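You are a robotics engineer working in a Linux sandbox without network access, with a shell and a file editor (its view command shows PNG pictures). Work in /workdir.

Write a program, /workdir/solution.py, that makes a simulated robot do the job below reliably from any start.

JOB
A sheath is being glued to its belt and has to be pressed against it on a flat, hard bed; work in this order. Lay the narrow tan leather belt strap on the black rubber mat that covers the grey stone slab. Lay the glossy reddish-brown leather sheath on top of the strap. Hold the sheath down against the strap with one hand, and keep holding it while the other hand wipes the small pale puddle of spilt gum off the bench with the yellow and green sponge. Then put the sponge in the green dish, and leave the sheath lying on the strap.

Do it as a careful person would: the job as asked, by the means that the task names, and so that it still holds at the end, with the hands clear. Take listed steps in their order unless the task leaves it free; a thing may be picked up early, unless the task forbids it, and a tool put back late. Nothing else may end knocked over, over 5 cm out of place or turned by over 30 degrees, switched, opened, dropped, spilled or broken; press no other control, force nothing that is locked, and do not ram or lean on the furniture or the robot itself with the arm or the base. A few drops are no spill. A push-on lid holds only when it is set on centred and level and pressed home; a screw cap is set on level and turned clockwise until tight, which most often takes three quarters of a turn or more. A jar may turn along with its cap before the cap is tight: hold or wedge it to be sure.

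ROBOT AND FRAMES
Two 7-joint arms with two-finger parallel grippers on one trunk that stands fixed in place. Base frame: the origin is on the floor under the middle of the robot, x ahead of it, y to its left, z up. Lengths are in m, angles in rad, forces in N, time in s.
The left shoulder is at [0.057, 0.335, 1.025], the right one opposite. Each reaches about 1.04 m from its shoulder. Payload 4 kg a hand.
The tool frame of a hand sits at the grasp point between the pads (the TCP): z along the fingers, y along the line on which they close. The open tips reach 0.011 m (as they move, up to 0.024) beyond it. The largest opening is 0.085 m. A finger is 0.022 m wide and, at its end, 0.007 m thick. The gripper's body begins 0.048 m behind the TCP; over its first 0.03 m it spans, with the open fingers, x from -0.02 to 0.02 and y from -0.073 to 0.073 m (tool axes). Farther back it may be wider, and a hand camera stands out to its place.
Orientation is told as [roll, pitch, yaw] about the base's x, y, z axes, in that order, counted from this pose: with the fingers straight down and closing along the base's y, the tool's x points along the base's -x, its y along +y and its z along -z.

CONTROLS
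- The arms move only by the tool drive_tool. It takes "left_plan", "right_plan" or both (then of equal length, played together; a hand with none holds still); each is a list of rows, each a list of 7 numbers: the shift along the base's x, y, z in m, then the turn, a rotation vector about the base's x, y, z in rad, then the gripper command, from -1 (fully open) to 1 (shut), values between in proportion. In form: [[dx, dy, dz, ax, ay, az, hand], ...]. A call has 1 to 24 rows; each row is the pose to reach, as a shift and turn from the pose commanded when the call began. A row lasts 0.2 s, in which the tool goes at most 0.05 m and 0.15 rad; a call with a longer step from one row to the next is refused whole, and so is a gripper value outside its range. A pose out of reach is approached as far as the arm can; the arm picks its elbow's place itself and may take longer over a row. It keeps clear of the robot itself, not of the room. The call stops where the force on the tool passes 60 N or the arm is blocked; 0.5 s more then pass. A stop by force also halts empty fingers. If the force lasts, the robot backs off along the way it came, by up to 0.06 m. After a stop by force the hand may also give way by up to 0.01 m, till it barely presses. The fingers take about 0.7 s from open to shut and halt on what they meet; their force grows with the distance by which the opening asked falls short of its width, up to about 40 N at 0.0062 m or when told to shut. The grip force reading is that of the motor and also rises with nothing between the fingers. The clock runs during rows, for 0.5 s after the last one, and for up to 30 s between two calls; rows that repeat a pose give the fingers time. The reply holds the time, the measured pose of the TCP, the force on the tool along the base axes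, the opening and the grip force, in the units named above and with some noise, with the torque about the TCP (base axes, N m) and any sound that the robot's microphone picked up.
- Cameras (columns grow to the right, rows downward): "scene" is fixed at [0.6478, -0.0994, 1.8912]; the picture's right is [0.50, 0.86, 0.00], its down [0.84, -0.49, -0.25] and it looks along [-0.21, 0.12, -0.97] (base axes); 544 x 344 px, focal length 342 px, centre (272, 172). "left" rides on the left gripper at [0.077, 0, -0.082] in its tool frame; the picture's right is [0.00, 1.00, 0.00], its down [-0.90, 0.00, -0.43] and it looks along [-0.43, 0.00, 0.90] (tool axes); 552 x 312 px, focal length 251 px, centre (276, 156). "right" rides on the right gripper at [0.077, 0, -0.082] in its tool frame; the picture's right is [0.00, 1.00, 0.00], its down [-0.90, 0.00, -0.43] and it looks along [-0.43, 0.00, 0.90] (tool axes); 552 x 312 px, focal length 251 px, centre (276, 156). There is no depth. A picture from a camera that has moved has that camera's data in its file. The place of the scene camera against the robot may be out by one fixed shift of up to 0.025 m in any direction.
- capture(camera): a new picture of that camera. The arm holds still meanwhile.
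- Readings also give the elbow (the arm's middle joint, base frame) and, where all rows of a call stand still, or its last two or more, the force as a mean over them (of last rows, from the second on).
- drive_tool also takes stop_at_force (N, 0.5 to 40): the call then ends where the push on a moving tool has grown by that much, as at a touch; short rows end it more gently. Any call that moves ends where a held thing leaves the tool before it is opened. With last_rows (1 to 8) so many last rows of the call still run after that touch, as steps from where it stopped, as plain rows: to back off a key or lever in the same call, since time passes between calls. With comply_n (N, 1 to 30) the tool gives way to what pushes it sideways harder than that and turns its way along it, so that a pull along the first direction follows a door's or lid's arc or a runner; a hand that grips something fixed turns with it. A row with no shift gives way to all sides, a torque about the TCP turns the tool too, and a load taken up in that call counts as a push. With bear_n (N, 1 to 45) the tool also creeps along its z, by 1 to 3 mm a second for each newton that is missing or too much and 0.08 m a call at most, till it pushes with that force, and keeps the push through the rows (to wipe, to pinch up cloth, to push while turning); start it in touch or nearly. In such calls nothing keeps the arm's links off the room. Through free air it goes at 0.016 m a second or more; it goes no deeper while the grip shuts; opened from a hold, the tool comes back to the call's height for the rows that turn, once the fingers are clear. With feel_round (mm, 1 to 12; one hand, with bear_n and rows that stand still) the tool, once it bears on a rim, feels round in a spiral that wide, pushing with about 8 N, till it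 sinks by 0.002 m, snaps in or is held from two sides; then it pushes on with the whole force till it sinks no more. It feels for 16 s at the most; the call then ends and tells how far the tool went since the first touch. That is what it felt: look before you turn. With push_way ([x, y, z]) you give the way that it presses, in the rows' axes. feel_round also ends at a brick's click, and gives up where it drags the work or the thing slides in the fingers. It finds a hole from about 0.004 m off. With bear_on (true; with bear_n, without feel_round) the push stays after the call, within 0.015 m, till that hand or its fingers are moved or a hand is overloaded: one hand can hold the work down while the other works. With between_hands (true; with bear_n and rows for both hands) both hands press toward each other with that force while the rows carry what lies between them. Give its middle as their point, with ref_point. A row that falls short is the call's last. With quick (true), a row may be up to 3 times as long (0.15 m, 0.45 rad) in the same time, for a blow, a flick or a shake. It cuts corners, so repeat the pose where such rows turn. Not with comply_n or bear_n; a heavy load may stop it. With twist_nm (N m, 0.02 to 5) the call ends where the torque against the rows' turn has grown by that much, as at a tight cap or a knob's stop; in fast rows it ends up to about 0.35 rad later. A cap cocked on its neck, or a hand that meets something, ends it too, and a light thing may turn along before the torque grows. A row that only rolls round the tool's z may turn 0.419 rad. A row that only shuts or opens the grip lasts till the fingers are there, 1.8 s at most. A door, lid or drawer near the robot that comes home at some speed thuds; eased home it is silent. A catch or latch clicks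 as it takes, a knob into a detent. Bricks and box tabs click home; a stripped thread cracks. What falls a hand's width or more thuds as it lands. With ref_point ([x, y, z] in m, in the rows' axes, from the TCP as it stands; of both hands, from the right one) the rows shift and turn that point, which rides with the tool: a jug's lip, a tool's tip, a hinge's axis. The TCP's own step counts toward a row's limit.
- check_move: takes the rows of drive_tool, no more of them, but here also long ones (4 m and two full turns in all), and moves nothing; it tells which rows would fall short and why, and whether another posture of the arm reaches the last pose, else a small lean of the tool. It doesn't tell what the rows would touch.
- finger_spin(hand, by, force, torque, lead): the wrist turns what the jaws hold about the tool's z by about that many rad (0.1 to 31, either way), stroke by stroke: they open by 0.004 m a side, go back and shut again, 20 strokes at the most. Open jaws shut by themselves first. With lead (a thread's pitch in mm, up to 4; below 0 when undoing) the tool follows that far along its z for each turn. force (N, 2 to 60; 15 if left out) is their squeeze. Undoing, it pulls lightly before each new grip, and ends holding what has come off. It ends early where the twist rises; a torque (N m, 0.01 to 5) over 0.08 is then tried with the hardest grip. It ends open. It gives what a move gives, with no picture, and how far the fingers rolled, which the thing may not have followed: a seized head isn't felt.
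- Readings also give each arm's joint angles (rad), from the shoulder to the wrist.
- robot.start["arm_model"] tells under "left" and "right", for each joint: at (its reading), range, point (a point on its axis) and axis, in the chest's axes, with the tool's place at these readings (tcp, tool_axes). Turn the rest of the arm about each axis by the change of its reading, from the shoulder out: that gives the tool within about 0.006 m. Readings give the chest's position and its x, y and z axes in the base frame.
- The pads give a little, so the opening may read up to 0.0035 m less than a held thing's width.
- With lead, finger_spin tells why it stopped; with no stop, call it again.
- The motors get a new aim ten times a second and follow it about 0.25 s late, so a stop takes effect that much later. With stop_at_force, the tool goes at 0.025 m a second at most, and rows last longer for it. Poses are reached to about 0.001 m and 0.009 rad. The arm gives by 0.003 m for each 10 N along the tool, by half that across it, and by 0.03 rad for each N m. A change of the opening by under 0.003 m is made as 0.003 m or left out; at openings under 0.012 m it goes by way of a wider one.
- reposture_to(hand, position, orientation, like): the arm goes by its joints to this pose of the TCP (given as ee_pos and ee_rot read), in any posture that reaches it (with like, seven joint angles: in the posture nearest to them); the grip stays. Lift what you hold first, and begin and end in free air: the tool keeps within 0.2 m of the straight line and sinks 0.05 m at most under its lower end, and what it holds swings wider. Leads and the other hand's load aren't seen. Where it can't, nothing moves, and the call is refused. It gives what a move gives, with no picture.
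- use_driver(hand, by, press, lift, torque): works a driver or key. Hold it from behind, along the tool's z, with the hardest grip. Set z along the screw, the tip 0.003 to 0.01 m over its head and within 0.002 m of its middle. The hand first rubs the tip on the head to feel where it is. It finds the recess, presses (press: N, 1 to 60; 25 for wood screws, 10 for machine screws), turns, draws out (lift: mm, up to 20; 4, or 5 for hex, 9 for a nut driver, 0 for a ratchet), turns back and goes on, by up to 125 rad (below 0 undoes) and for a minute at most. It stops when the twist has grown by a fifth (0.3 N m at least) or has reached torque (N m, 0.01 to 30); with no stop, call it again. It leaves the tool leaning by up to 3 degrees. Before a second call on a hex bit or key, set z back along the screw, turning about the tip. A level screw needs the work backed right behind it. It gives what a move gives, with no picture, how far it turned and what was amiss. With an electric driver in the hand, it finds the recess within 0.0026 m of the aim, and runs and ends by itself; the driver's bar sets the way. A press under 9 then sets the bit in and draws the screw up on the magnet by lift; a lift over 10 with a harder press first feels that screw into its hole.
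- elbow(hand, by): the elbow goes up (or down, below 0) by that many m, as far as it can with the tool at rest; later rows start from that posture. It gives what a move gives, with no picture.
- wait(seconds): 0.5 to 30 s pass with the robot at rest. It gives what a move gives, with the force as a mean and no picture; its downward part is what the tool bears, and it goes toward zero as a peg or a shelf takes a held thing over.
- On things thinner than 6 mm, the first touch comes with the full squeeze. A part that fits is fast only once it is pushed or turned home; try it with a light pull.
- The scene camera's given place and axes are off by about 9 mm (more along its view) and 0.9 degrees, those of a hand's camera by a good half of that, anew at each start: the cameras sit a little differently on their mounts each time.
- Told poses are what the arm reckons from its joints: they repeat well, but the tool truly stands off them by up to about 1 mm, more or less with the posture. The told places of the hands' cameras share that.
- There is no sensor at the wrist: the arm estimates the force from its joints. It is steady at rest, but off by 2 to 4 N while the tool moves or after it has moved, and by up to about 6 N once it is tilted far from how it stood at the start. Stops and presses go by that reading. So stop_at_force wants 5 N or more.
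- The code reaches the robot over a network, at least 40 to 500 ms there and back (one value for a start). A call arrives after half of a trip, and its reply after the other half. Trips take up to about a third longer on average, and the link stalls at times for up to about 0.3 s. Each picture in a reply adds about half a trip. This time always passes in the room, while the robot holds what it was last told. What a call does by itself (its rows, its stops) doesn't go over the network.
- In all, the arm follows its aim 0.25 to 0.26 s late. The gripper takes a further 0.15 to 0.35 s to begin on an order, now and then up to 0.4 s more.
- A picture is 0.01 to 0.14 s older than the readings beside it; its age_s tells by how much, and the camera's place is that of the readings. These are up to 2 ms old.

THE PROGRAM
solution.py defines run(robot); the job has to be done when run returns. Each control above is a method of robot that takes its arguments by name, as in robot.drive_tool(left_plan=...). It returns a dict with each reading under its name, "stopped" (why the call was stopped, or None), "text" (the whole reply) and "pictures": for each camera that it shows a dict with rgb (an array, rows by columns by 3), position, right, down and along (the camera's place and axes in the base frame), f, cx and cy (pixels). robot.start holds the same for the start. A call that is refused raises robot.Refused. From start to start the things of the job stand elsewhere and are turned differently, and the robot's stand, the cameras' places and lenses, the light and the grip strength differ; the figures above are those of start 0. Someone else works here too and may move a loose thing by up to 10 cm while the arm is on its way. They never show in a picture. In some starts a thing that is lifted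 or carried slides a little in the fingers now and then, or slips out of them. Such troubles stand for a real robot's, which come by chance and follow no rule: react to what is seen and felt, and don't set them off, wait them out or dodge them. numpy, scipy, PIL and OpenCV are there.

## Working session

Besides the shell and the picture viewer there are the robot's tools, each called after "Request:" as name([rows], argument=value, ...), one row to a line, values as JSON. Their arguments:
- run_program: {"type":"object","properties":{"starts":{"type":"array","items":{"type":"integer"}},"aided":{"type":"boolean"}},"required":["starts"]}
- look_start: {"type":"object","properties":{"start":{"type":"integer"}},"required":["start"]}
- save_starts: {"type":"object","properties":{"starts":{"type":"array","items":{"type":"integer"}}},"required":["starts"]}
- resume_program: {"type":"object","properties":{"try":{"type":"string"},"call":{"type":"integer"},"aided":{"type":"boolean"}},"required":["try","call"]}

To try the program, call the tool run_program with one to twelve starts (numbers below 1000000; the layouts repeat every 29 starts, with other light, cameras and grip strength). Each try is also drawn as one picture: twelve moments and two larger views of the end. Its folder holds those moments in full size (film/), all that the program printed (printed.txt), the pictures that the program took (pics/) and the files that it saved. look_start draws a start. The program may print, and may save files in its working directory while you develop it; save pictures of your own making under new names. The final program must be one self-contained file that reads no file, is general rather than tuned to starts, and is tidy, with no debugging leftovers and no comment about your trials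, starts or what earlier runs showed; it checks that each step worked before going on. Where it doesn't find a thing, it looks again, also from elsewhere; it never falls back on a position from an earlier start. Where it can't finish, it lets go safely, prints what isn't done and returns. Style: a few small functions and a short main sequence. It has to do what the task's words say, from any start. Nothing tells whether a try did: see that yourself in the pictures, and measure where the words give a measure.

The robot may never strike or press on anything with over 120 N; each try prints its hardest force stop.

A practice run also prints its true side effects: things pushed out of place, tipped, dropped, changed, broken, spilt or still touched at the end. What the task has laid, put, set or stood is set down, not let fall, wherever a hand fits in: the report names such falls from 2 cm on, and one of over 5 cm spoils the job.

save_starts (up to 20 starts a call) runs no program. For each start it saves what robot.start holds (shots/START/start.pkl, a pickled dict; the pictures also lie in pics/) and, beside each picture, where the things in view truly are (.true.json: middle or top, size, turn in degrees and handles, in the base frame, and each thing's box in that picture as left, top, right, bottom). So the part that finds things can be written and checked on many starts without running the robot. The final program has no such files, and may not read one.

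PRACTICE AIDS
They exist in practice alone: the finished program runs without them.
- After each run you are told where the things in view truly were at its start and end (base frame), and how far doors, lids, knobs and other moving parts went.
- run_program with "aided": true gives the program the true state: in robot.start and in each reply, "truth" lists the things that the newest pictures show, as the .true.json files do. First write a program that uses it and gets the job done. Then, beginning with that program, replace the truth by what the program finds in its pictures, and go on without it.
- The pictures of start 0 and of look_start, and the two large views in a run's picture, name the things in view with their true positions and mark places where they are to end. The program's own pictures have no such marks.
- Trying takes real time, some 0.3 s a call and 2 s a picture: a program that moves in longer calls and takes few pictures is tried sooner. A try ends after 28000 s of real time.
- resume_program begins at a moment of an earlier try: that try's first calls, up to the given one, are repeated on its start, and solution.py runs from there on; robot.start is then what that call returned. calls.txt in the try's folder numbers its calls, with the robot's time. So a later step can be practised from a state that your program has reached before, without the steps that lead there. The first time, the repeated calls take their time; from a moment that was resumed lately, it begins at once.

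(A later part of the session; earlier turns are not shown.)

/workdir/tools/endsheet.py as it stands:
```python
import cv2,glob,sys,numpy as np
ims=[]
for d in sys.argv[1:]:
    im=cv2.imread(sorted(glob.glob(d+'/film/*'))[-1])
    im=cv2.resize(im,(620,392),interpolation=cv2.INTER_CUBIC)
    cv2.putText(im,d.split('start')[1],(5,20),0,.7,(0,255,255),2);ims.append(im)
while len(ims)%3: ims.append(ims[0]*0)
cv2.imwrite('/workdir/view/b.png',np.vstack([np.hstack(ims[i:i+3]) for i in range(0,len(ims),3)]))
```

View /workdir/view/a.png

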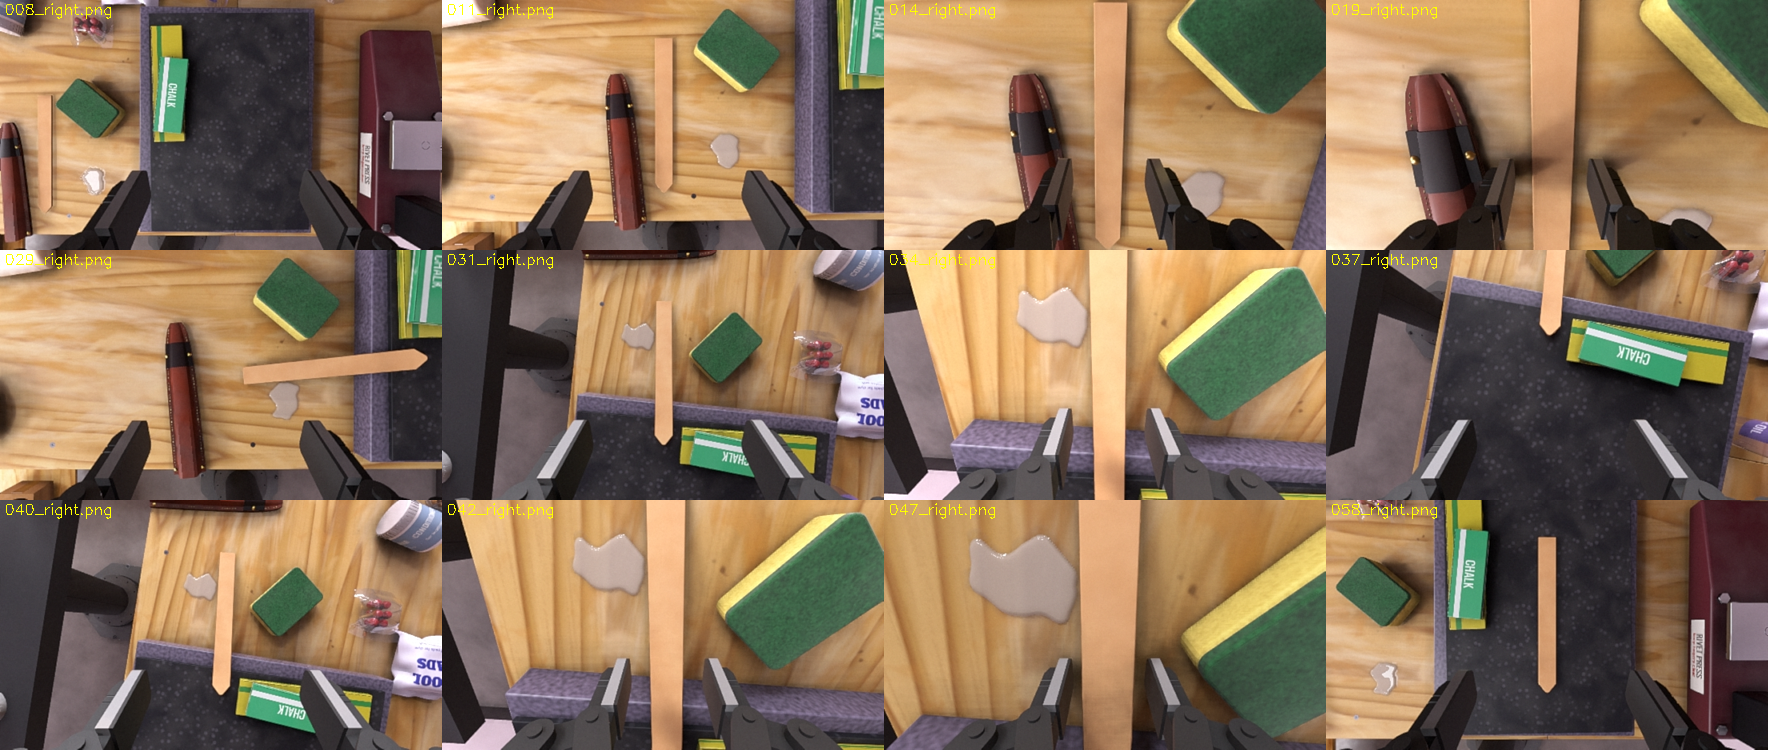

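View /workdir/view/b.png

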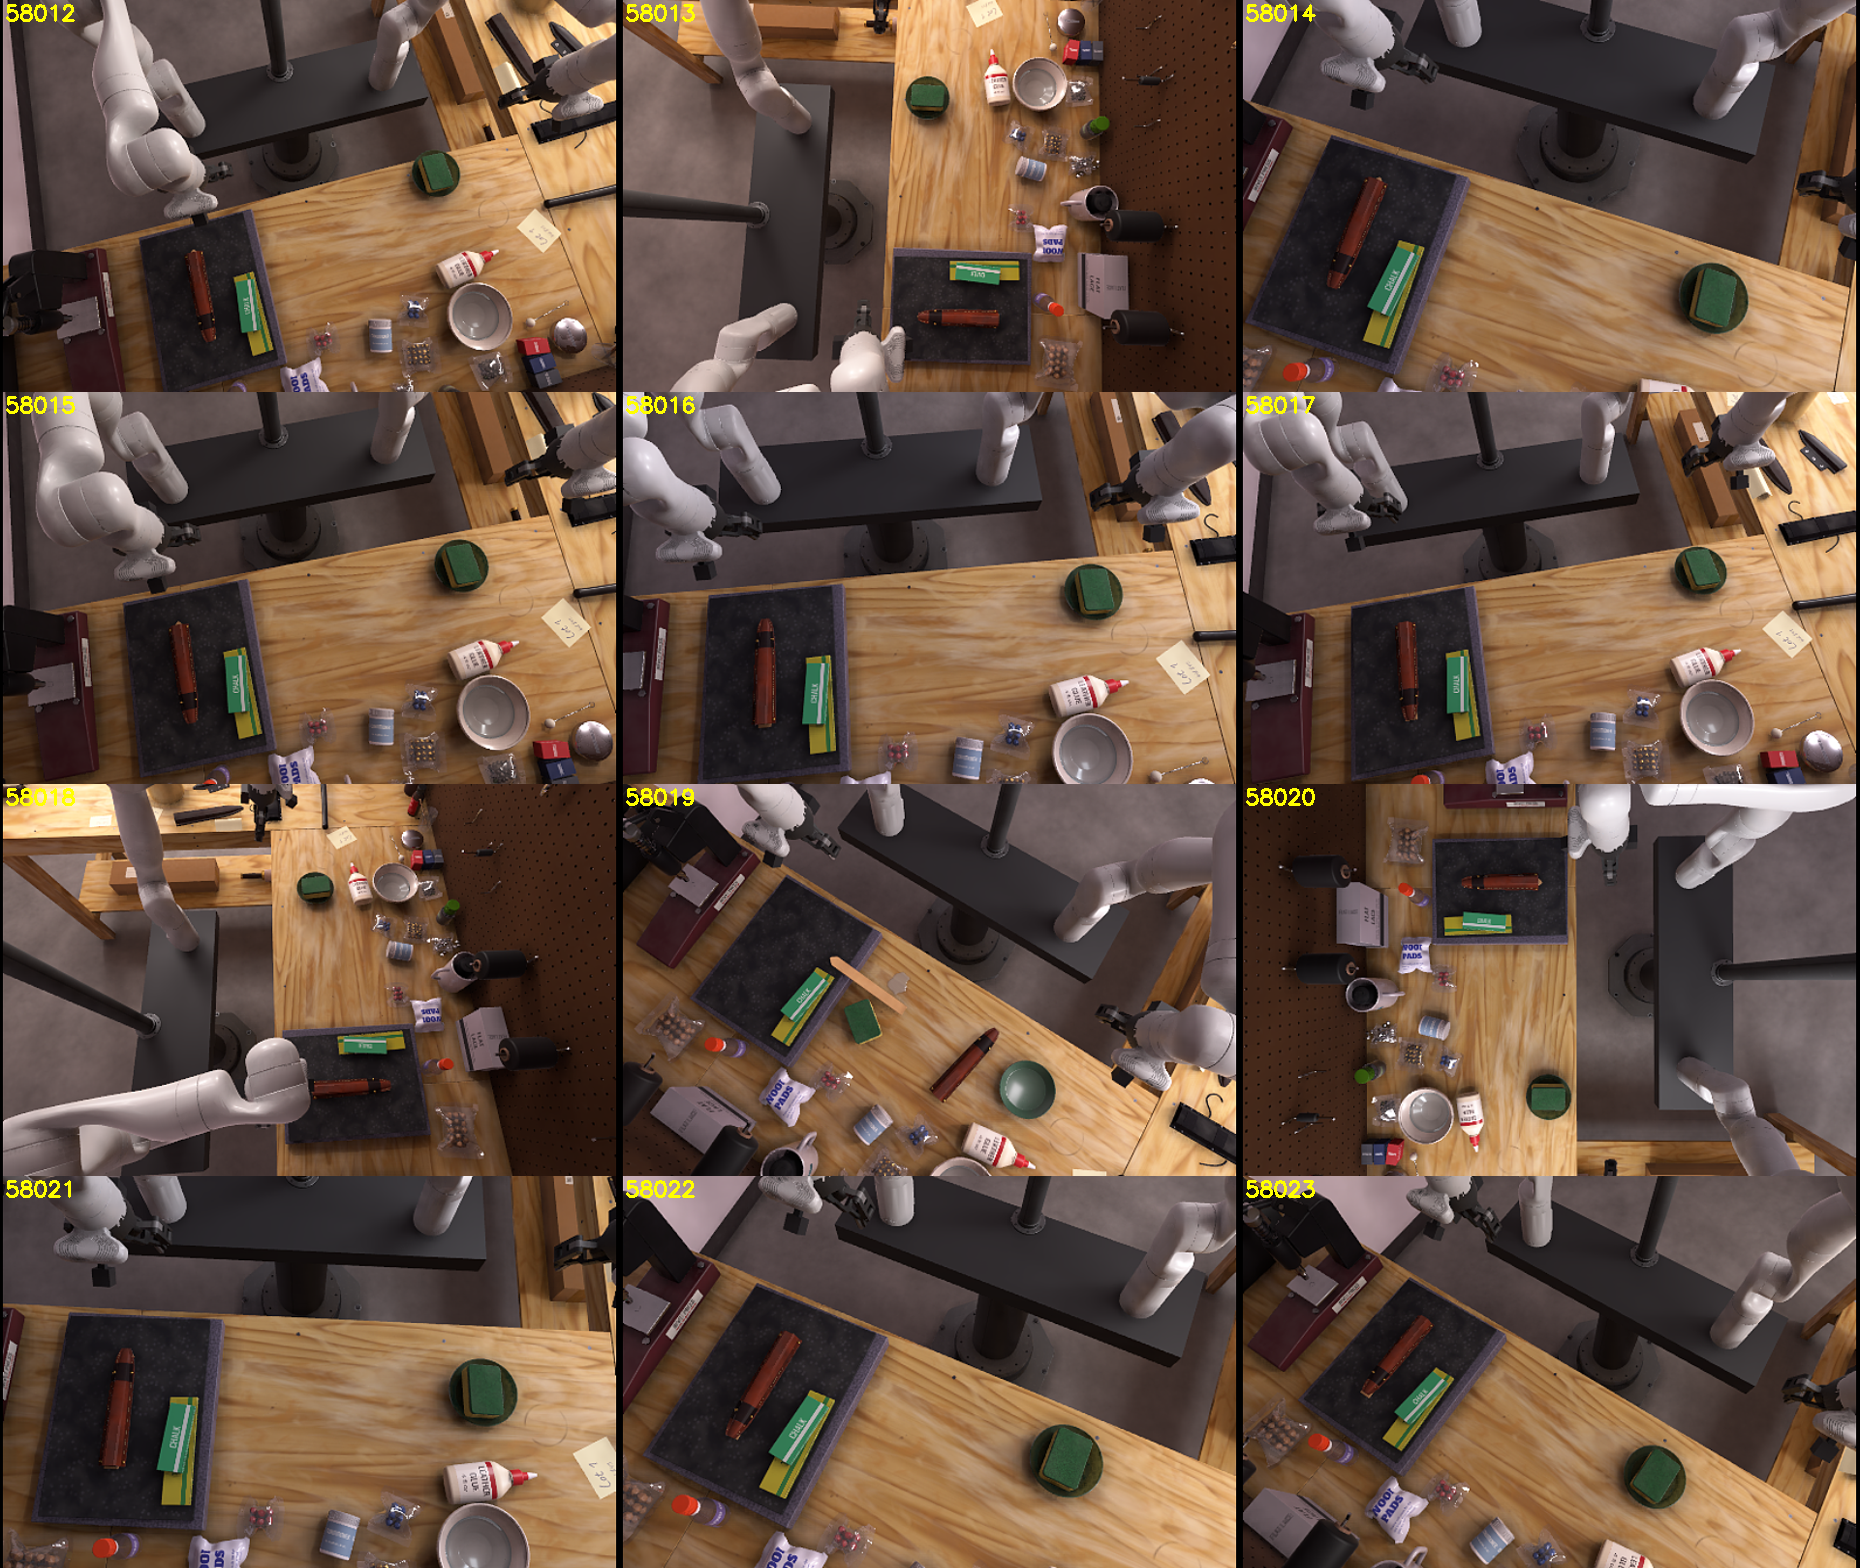

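Request:
run_program(starts=[58024,58025,58026,58027,58028,58029,58030,58031,58032,58033,58034,58035])

```text
start 58024: the program ran to its end; ended at 157 s after 93 calls; force stops 0; side effects: none; picture: runs/037_start58024/film.png
truly, at the start (base frame, m): leather strap middle [0.609, 0.11, 0.912], turned 180.0 degrees; pounding mat middle [0.672, -0.235, 0.948], turned -179.0 degrees; russet sheath middle [0.632, 0.181, 0.919], turned 179.0 degrees; sponge middle [0.744, 0.052, 0.926]; green dish middle [0.552, 0.46, 0.922], turned 66.0 degrees; pack of chalk middle [0.715, -0.139, 0.963], turned 175.0 degrees; granite slab middle [0.675, -0.23, 0.927], turned 180.0 degrees; pack of tracing film middle [0.735, -0.132, 0.955], turned -178.0 degrees
truly, at the end (base frame, m): pounding mat middle [0.672, -0.235, 0.948], turned -179.0 degrees; russet sheath middle [0.669, -0.249, 0.964], turned -179.0 degrees; sponge middle [0.551, 0.456, 0.936]; green dish middle [0.552, 0.46, 0.922], turned 66.0 degrees; yellow note middle [0.296, 0.73, 0.92], its own corners [[0.345, 0.76, 0.91], [0.245, 0.757, 0.91], [0.247, 0.699, 0.91], [0.347, 0.702, 0.91]], 87% lying open; granite slab middle [0.675, -0.23, 0.927], turned 180.0 degrees; pack of chalk middle [0.715, -0.139, 0.963], turned 175.0 degrees; leg cord middle [0.397, 0.804, 0.912]; pack of tracing film middle [0.735, -0.132, 0.955], turned -178.0 degrees; long sheath middle [0.22, 0.785, 0.921], turned -169.0 degrees; glue bottle middle [0.761, 0.434, 0.929], turned -171.0 degrees; yellow note middle [0.726, 0.651, 0.911], its own corners [[0.748, 0.706, 0.91], [0.667, 0.663, 0.911], [0.703, 0.596, 0.91], [0.784, 0.639, 0.91]], 100% lying open

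start 58025: the program ran to its end; ended at 225 s after 118 calls; force stops 0; side effects: none; picture: runs/037_start58025/film.png
truly, at the start (base frame, m): leather strap middle [0.609, 0.06, 0.912], turned 180.0 degrees; pounding mat middle [0.672, -0.285, 0.948], turned -179.0 degrees; russet sheath middle [0.61, 0.13, 0.919], turned 180.0 degrees; sponge middle [0.735, -0.016, 0.926]; green dish middle [0.529, 0.429, 0.922], turned 15.0 degrees; pack of chalk middle [0.715, -0.189, 0.963], turned 175.0 degrees; granite slab middle [0.675, -0.28, 0.927], turned 180.0 degrees; glue bottle middle [0.761, 0.384, 0.929], turned -171.0 degrees
truly, at the end (base frame, m): pounding mat middle [0.672, -0.285, 0.948], turned -179.0 degrees; russet sheath middle [0.669, -0.298, 0.964], turned -179.0 degrees; sponge middle [0.53, 0.427, 0.936]; green dish middle [0.529, 0.429, 0.922], turned 15.0 degrees; yellow note middle [0.296, 0.68, 0.92], its own corners [[0.345, 0.71, 0.91], [0.245, 0.707, 0.91], [0.247, 0.649, 0.91], [0.347, 0.652, 0.91]], 87% lying open; leg cord middle [0.397, 0.754, 0.912]; granite slab middle [0.675, -0.28, 0.927], turned 180.0 degrees; pack of chalk middle [0.715, -0.189, 0.963], turned 175.0 degrees; long sheath middle [0.22, 0.735, 0.921], turned -169.0 degrees; pack of tracing film middle [0.735, -0.182, 0.955], turned -178.0 degrees; yellow note middle [0.726, 0.601, 0.911], its own corners [[0.748, 0.656, 0.91], [0.667, 0.613, 0.911], [0.703, 0.546, 0.91], [0.784, 0.589, 0.91]], 100% lying open
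truly, parts that move: press ram slides from 0 (shut) to 23 (open) mm: 0 at the start, 0 to 0 on the way, 0 at the end
trying again: the sheath is out of the right hand's reach

start 58026: the program ran to its end; ended at 161 s after 91 calls; force stops 0; side effects: none; picture: runs/037_start58026/film.png
truly, at the start (base frame, m): leather strap middle [0.559, 0.06, 0.912], turned 180.0 degrees; pounding mat middle [0.622, -0.285, 0.948], turned -179.0 degrees; russet sheath middle [0.56, 0.13, 0.919], turned 180.0 degrees; sponge middle [0.694, -0.025, 0.926]; green dish middle [0.536, 0.325, 0.922], turned 157.0 degrees; pack of chalk middle [0.665, -0.189, 0.963], turned 175.0 degrees; granite slab middle [0.625, -0.28, 0.927], turned 180.0 degrees; pack of tracing film middle [0.685, -0.182, 0.955], turned -178.0 degrees
truly, at the end (base frame, m): pounding mat middle [0.622, -0.285, 0.948], turned -179.0 degrees; russet sheath middle [0.615, -0.297, 0.964], turned -179.0 degrees; sponge middle [0.537, 0.321, 0.936]; green dish middle [0.536, 0.325, 0.922], turned 157.0 degrees; granite slab middle [0.625, -0.28, 0.927], turned 180.0 degrees; yellow note middle [0.246, 0.68, 0.92], its own corners [[0.295, 0.71, 0.91], [0.195, 0.707, 0.91], [0.197, 0.649, 0.91], [0.297, 0.652, 0.91]], 87% lying open; pack of chalk middle [0.665, -0.189, 0.963], turned 175.0 degrees; pack of tracing film middle [0.685, -0.182, 0.955], turned -178.0 degrees; press ram middle [0.59, -0.585, 1.123], slid to 0.0 (shut 0.0, open 0.023); yellow note middle [0.676, 0.601, 0.911], its own corners [[0.698, 0.656, 0.91], [0.617, 0.613, 0.911], [0.653, 0.546, 0.91], [0.734, 0.589, 0.91]], 100% lying open; glue bottle middle [0.711, 0.384, 0.929], turned -171.0 degrees
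truly, parts that move: press ram slides from 0 (shut) to 23 (open) mm: 0 at the start, 0 to 0 on the way, 0 at the end; press lever turns from 0 (shut) to 26 (open) degrees: -0 at the start, -0 to -0 on the way, -0 at the end; lace box lid turns from 0 (shut) to 140 (open) degrees: -0 at the start, -0 to -0 on the way, -0 at the end

start 58027: the program ran to its end; ended at 156 s after 90 calls; force stops 0; side effects: none; picture: runs/037_start58027/film.png
truly, at the start (base frame, m): leather strap middle [0.559, 0.01, 0.912], turned 180.0 degrees; pounding mat middle [0.622, -0.335, 0.948], turned -179.0 degrees; russet sheath middle [0.506, 0.158, 0.919], turned 35.0 degrees; sponge middle [0.669, -0.057, 0.926]; green dish middle [0.513, 0.376, 0.922], turned -69.0 degrees; pack of chalk middle [0.665, -0.239, 0.963], turned 175.0 degrees; granite slab middle [0.625, -0.33, 0.927], turned 180.0 degrees; pack of tracing film middle [0.685, -0.232, 0.955], turned -178.0 degrees; glue bottle middle [0.711, 0.334, 0.929], turned -171.0 degrees; bag of blue beads middle [0.78, 0.159, 0.93]; bag of red beads middle [0.794, -0.082, 0.926]; conditioner jar middle [0.817, 0.058, 0.937], turned 166.0 degrees
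truly, at the end (base frame, m): pounding mat middle [0.623, -0.335, 0.948], turned -179.0 degrees; russet sheath middle [0.612, -0.358, 0.964], turned 0.0 degrees; sponge middle [0.515, 0.374, 0.936]; green dish middle [0.513, 0.376, 0.922], turned -69.0 degrees; yellow note middle [0.246, 0.63, 0.92], its own corners [[0.295, 0.66, 0.91], [0.195, 0.657, 0.91], [0.197, 0.599, 0.91], [0.297, 0.602, 0.91]], 87% lying open; leg cord middle [0.347, 0.704, 0.912]; pack of chalk middle [0.666, -0.239, 0.963], turned 175.0 degrees; granite slab middle [0.625, -0.33, 0.927], turned 180.0 degrees; pack of tracing film middle [0.686, -0.232, 0.955], turned -178.0 degrees; yellow note middle [0.675, 0.551, 0.911], its own corners [[0.698, 0.606, 0.91], [0.617, 0.563, 0.911], [0.653, 0.496, 0.91], [0.734, 0.539, 0.91]], 100% lying open; long sheath middle [0.17, 0.685, 0.921], turned -169.0 degrees; glue bottle middle [0.711, 0.334, 0.929], turned -171.0 degrees; press ram middle [0.59, -0.635, 1.123], slid to 0.0 (shut 0.0, open 0.023); nylon sheath middle [0.412, 0.847, 0.921], turned -88.0 degrees
truly, parts that move: press ram slides from 0 (shut) to 23 (open) mm: 0 at the start, 0 to 0 on the way, 0 at the end; press lever turns from 0 (shut) to 26 (open) degrees: -0 at the start, -0 to -0 on the way, -0 at the end

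start 58028: the program ran to its end; ended at 181 s after 92 calls; force stops 0; side effects: none; picture: runs/037_start58028/film.png
truly, at the start (base frame, m): leather strap middle [0.609, 0.06, 0.912], turned 180.0 degrees; pounding mat middle [0.672, -0.285, 0.948], turned -179.0 degrees; russet sheath middle [0.61, 0.13, 0.919], turned 180.0 degrees; sponge middle [0.742, -0.019, 0.926]; green dish middle [0.585, 0.337, 0.922], turned 92.0 degrees; glue bottle middle [0.761, 0.384, 0.929], turned -171.0 degrees; pack of chalk middle [0.715, -0.189, 0.963], turned 175.0 degrees
truly, at the end (base frame, m): pounding mat middle [0.673, -0.285, 0.948], turned -179.0 degrees; russet sheath middle [0.654, -0.301, 0.964], turned 180.0 degrees; sponge middle [0.586, 0.335, 0.936]; green dish middle [0.585, 0.337, 0.922], turned 92.0 degrees; granite slab middle [0.675, -0.28, 0.927], turned 180.0 degrees; pack of chalk middle [0.716, -0.189, 0.963], turned 175.0 degrees; pack of tracing film middle [0.736, -0.182, 0.955], turned -178.0 degrees; yellow note middle [0.726, 0.601, 0.911], its own corners [[0.748, 0.656, 0.91], [0.667, 0.613, 0.911], [0.703, 0.546, 0.91], [0.784, 0.589, 0.91]], 100% lying open
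truly, parts that move: press ram slides from 0 (shut) to 23 (open) mm: 0 at the start, 0 to 0 on the way, 0 at the end

start 58029: the program ran to its end; ended at 214 s after 128 calls; force stops 0; side effects: none; picture: runs/037_start58029/film.png
truly, at the start (base frame, m): leather strap middle [0.528, 0.109, 0.912], turned 5.0 degrees; pounding mat middle [0.622, -0.235, 0.948], turned -179.0 degrees; russet sheath middle [0.56, 0.18, 0.919], turned 180.0 degrees; sponge middle [0.651, 0.005, 0.926]; green dish middle [0.499, 0.32, 0.922], turned 81.0 degrees; pack of chalk middle [0.665, -0.139, 0.963], turned 175.0 degrees; granite slab middle [0.625, -0.23, 0.927], turned 180.0 degrees; pack of tracing film middle [0.685, -0.132, 0.955], turned -178.0 degrees; glue bottle middle [0.711, 0.434, 0.929], turned -171.0 degrees; bag of blue beads middle [0.78, 0.259, 0.93]; conditioner jar middle [0.817, 0.158, 0.937], turned 166.0 degrees
truly, at the end (base frame, m): pounding mat middle [0.623, -0.235, 0.948], turned -179.0 degrees; russet sheath middle [0.618, -0.245, 0.964], turned -179.0 degrees; sponge middle [0.5, 0.317, 0.936]; green dish middle [0.499, 0.32, 0.922], turned 81.0 degrees; granite slab middle [0.625, -0.23, 0.927], turned 180.0 degrees; pack of chalk middle [0.666, -0.139, 0.963], turned 175.0 degrees; pack of tracing film middle [0.686, -0.132, 0.955], turned -178.0 degrees; glue bottle middle [0.711, 0.434, 0.929], turned -171.0 degrees; yellow note middle [0.676, 0.651, 0.911], its own corners [[0.698, 0.706, 0.91], [0.617, 0.663, 0.911], [0.653, 0.596, 0.91], [0.734, 0.639, 0.91]], 100% lying open
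truly, parts that move: press ram slides from 0 (shut) to 23 (open) mm: 0 at the start, 0 to 0 on the way, 0 at the end
trying again: the strap has slipped from the fingers
trying again: the strap has slipped from the fingers

start 58030: the program ran to its end; ended at 172 s after 94 calls; force stops 0; side effects: none; picture: runs/037_start58030/film.png
truly, at the start (base frame, m): leather strap middle [0.559, 0.06, 0.912], turned 180.0 degrees; pounding mat middle [0.622, -0.285, 0.948], turned -179.0 degrees; russet sheath middle [0.499, 0.118, 0.919], turned -177.0 degrees; sponge middle [0.626, -0.013, 0.926]; green dish middle [0.473, 0.259, 0.922], turned 123.0 degrees; pack of chalk middle [0.665, -0.189, 0.963], turned 175.0 degrees; glue bottle middle [0.711, 0.384, 0.929], turned -171.0 degrees; granite slab middle [0.625, -0.28, 0.927], turned 180.0 degrees; pack of tracing film middle [0.685, -0.182, 0.955], turned -178.0 degrees; bag of blue beads middle [0.78, 0.209, 0.93]
truly, at the end (base frame, m): pounding mat middle [0.623, -0.285, 0.948], turned -179.0 degrees; russet sheath middle [0.623, -0.298, 0.964], turned -179.0 degrees; sponge middle [0.475, 0.254, 0.937]; green dish middle [0.473, 0.259, 0.922], turned 123.0 degrees; granite slab middle [0.625, -0.28, 0.927], turned 180.0 degrees; pack of chalk middle [0.666, -0.189, 0.963], turned 175.0 degrees; pack of tracing film middle [0.686, -0.182, 0.955], turned -178.0 degrees; yellow note middle [0.676, 0.601, 0.911], its own corners [[0.698, 0.656, 0.91], [0.617, 0.613, 0.911], [0.653, 0.546, 0.91], [0.734, 0.589, 0.91]], 100% lying open; press ram middle [0.59, -0.585, 1.123], slid to 0.0 (shut 0.0, open 0.023); glue bottle middle [0.711, 0.384, 0.929], turned -171.0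 degrees
truly, parts that move: press ram slides from 0 (shut) to 23 (open) mm: 0 at the start, 0 to 0 on the way, 0 at the end

start 58031: the program ran to its end; ended at 189 s after 91 calls; force stops 0; side effects: none; picture: runs/037_start58031/film.png
truly, at the start (base frame, m): leather strap middle [0.609, 0.11, 0.912], turned 180.0 degrees; pounding mat middle [0.672, -0.235, 0.948], turned -179.0 degrees; russet sheath middle [0.61, 0.18, 0.919], turned 180.0 degrees; sponge middle [0.684, 0.01, 0.926]; green dish middle [0.587, 0.332, 0.922], turned -17.0 degrees; pack of chalk middle [0.715, -0.139, 0.963], turned 175.0 degrees; granite slab middle [0.675, -0.23, 0.927], turned 180.0 degrees; pack of tracing film middle [0.735, -0.132, 0.955], turned -178.0 degrees
truly, at the end (base frame, m): pounding mat middle [0.672, -0.235, 0.948], turned -179.0 degrees; russet sheath middle [0.667, -0.25, 0.964], turned -180.0 degrees; sponge middle [0.587, 0.327, 0.936]; green dish middle [0.587, 0.332, 0.922], turned -17.0 degrees; granite slab middle [0.675, -0.23, 0.927], turned 180.0 degrees; press ram middle [0.64, -0.535, 1.123], slid to 0.0 (shut 0.0, open 0.023); pack of chalk middle [0.715, -0.139, 0.963], turned 175.0 degrees; pack of tracing film middle [0.735, -0.132, 0.955], turned -178.0 degrees; glue bottle middle [0.761, 0.434, 0.929], turned -171.0 degrees; yellow note middle [0.726, 0.651, 0.911], its own corners [[0.748, 0.706, 0.91], [0.667, 0.663, 0.911], [0.703, 0.596, 0.91], [0.784, 0.639, 0.91]], 100% lying open
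truly, parts that move: press ram slides from 0 (shut) to 23 (open) mm: 0 at the start, 0 to 0 on the way, 0 at the end; press lever turns from 0 (shut) to 26 (open) degrees: -0 at the start, -0 to -0 on the way, -0 at the end

start 58032: the program ran to its end; ended at 180 s after 109 calls; force stops 0; side effects: none; picture: runs/037_start58032/film.png
truly, at the start (base frame, m): leather strap middle [0.559, 0.01, 0.912], turned 180.0 degrees; pounding mat middle [0.622, -0.335, 0.948], turned -179.0 degrees; russet sheath middle [0.56, 0.08, 0.919], turned 180.0 degrees; sponge middle [0.656, -0.113, 0.926]; green dish middle [0.544, 0.266, 0.922], turned -125.0 degrees; pack of chalk middle [0.665, -0.239, 0.963], turned 175.0 degrees; granite slab middle [0.625, -0.33, 0.927], turned 180.0 degrees; pack of tracing film middle [0.685, -0.232, 0.955], turned -178.0 degrees
truly, at the end (base frame, m): pounding mat middle [0.622, -0.335, 0.948], turned -179.0 degrees; russet sheath middle [0.615, -0.344, 0.964], turned -179.0 degrees; sponge middle [0.546, 0.264, 0.936]; green dish middle [0.544, 0.266, 0.922], turned -125.0 degrees; yellow note middle [0.246, 0.63, 0.92], its own corners [[0.295, 0.66, 0.91], [0.195, 0.657, 0.91], [0.197, 0.599, 0.91], [0.297, 0.602, 0.91]], 87% lying open; pack of chalk middle [0.665, -0.239, 0.963], turned 175.0 degrees; granite slab middle [0.625, -0.33, 0.927], turned 180.0 degrees; pack of tracing film middle [0.685, -0.232, 0.955], turned -178.0 degrees; yellow note middle [0.675, 0.551, 0.911], its own corners [[0.698, 0.606, 0.91], [0.617, 0.563, 0.911], [0.653, 0.496, 0.91], [0.734, 0.539, 0.91]], 100% lying open; glue bottle middle [0.711, 0.334, 0.929], turned -171.0 degrees; press ram middle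 [0.59, -0.635, 1.123], slid to 0.0 (shut 0.0, open 0.023); nylon sheath middle [0.412, 0.847, 0.921], turned -88.0 degrees
truly, parts that move: press ram slides from 0 (shut) to 23 (open) mm: 0 at the start, 0 to 0 on the way, 0 at the end; press lever turns from 0 (shut) to 26 (open) degrees: -0 at the start, -0 to -0 on the way, -0 at the end; lace box lid turns from 0 (shut) to 140 (open) degrees: -0 at the start, -0 to -0 on the way, -0 at the end
trying again: the strap has slipped from the fingers

start 58033: the program ran to its end; ended at 169 s after 95 calls; force stops 0; side effects: none; picture: runs/037_start58033/film.png
truly, at the start (base frame, m): leather strap middle [0.559, 0.01, 0.912], turned 180.0 degrees; pounding mat middle [0.622, -0.335, 0.948], turned -179.0 degrees; russet sheath middle [0.56, 0.08, 0.919], turned 180.0 degrees; sponge middle [0.677, -0.087, 0.926]; green dish middle [0.477, 0.266, 0.922], turned -143.0 degrees; pack of chalk middle [0.665, -0.239, 0.963], turned 175.0 degrees; pack of tracing film middle [0.685, -0.232, 0.955], turned -178.0 degrees; granite slab middle [0.625, -0.33, 0.927], turned 180.0 degrees; bag of red beads middle [0.794, -0.082, 0.926]
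truly, at the end (base frame, m): pounding mat middle [0.622, -0.335, 0.948], turned -179.0 degrees; russet sheath middle [0.622, -0.358, 0.964], turned -180.0 degrees; sponge middle [0.478, 0.263, 0.936]; green dish middle [0.477, 0.266, 0.922], turned -143.0 degrees; yellow note middle [0.246, 0.63, 0.92], its own corners [[0.295, 0.66, 0.91], [0.195, 0.657, 0.91], [0.197, 0.599, 0.91], [0.297, 0.602, 0.91]], 87% lying open; pack of chalk middle [0.666, -0.239, 0.963], turned 175.0 degrees; granite slab middle [0.625, -0.33, 0.927], turned 180.0 degrees; pack of tracing film middle [0.686, -0.232, 0.955], turned -178.0 degrees; yellow note middle [0.675, 0.551, 0.911], its own corners [[0.698, 0.606, 0.91], [0.617, 0.563, 0.911], [0.653, 0.496, 0.91], [0.734, 0.539, 0.91]], 100% lying open; long sheath middle [0.17, 0.685, 0.921], turned -169.0 degrees; glue bottle middle [0.711, 0.334, 0.929], turned -171.0 degrees; press ram middle [0.59, -0.635, 1.123], slid to 0.0 (shut 0.0, open 0.023)
truly, parts that move: press ram slides from 0 (shut) to 23 (open) mm: 0 at the start, 0 to 0 on the way, 0 at the end

start 58034: the program ran to its end; ended at 202 s after 106 calls; force stops 0; side effects: none; picture: runs/037_start58034/film.png
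truly, at the start (base frame, m): leather strap middle [0.559, 0.06, 0.912], turned 180.0 degrees; pounding mat middle [0.622, -0.285, 0.948], turned -179.0 degrees; russet sheath middle [0.56, 0.13, 0.919], turned 180.0 degrees; sponge middle [0.685, -0.039, 0.926]; green dish middle [0.499, 0.242, 0.922], turned -94.0 degrees; pack of chalk middle [0.665, -0.189, 0.963], turned 175.0 degrees; glue bottle middle [0.711, 0.384, 0.929], turned -171.0 degrees; bag of blue beads middle [0.78, 0.209, 0.93]; granite slab middle [0.625, -0.28, 0.927], turned 180.0 degrees; pack of tracing film middle [0.685, -0.182, 0.955], turned -178.0 degrees; conditioner jar middle [0.817, 0.108, 0.937], turned 166.0 degrees
truly, at the end (base frame, m): pounding mat middle [0.623, -0.285, 0.948], turned -179.0 degrees; russet sheath middle [0.613, -0.305, 0.964], turned 179.0 degrees; sponge middle [0.5, 0.239, 0.936]; green dish middle [0.499, 0.242, 0.922], turned -94.0 degrees; granite slab middle [0.625, -0.28, 0.927], turned 180.0 degrees; pack of chalk middle [0.666, -0.189, 0.963], turned 175.0 degrees; pack of tracing film middle [0.686, -0.182, 0.955], turned -178.0 degrees; yellow note middle [0.676, 0.601, 0.911], its own corners [[0.698, 0.656, 0.91], [0.617, 0.613, 0.911], [0.653, 0.546, 0.91], [0.734, 0.589, 0.91]], 100% lying open; glue bottle middle [0.711, 0.384, 0.929], turned -171.0 degrees
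truly, parts that move: lace box lid turns from 0 (shut) to 140 (open) degrees: -0 at the start, -0 to -0 on the way, -0 at the end; press ram slides from 0 (shut) to 23 (open) mm: 0 at the start, 0 to 0 on the way, 0 at the end
trying again: the strap has been moved

start 58035: the program ran to its end; ended at 153 s after 90 calls; force stops 0; side effects: none; picture: runs/037_start58035/film.png
truly, at the start (base frame, m): leather strap middle [0.559, 0.06, 0.912], turned 180.0 degrees; pounding mat middle [0.622, -0.285, 0.948], turned -179.0 degrees; russet sheath middle [0.56, 0.13, 0.919], turned 180.0 degrees; sponge middle [0.615, -0.037, 0.926]; green dish middle [0.573, 0.439, 0.922], turned -89.0 degrees; pack of chalk middle [0.665, -0.189, 0.963], turned 175.0 degrees; pack of tracing film middle [0.685, -0.182, 0.955], turned -178.0 degrees; granite slab middle [0.625, -0.28, 0.927], turned 180.0 degrees
truly, at the end (base frame, m): pounding mat middle [0.622, -0.285, 0.948], turned -179.0 degrees; russet sheath middle [0.617, -0.298, 0.964], turned -179.0 degrees; sponge middle [0.572, 0.436, 0.936]; green dish middle [0.573, 0.439, 0.922], turned -89.0 degrees; granite slab middle [0.625, -0.28, 0.927], turned 180.0 degrees; yellow note middle [0.246, 0.68, 0.92], its own corners [[0.295, 0.71, 0.91], [0.195, 0.707, 0.91], [0.197, 0.649, 0.91], [0.297, 0.652, 0.91]], 87% lying open; pack of chalk middle [0.665, -0.189, 0.963], turned 175.0 degrees; pack of tracing film middle [0.685, -0.182, 0.955], turned -178.0 degrees; yellow note middle [0.676, 0.601, 0.911], its own corners [[0.698, 0.656, 0.91], [0.617, 0.613, 0.911], [0.653, 0.546, 0.91], [0.734, 0.589, 0.91]], 100% lying open; glue bottle middle [0.711, 0.384, 0.929], turned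 -171.0 degrees; long sheath middle [0.17, 0.735, 0.921], turned -169.0 degrees
truly, parts that move: press ram slides from 0 (shut) to 23 (open) mm: 0 at the start, 0 to 0 on the way, 0 at the end; rivet box lid turns from 0 (shut) to 140 (open) degrees: -0 at the start, -0 to -0 on the way, -0 at the end
```

```bash
cd /workdir; python3 tools/endsheet.py runs/037_*
```

```text
(no output)
```

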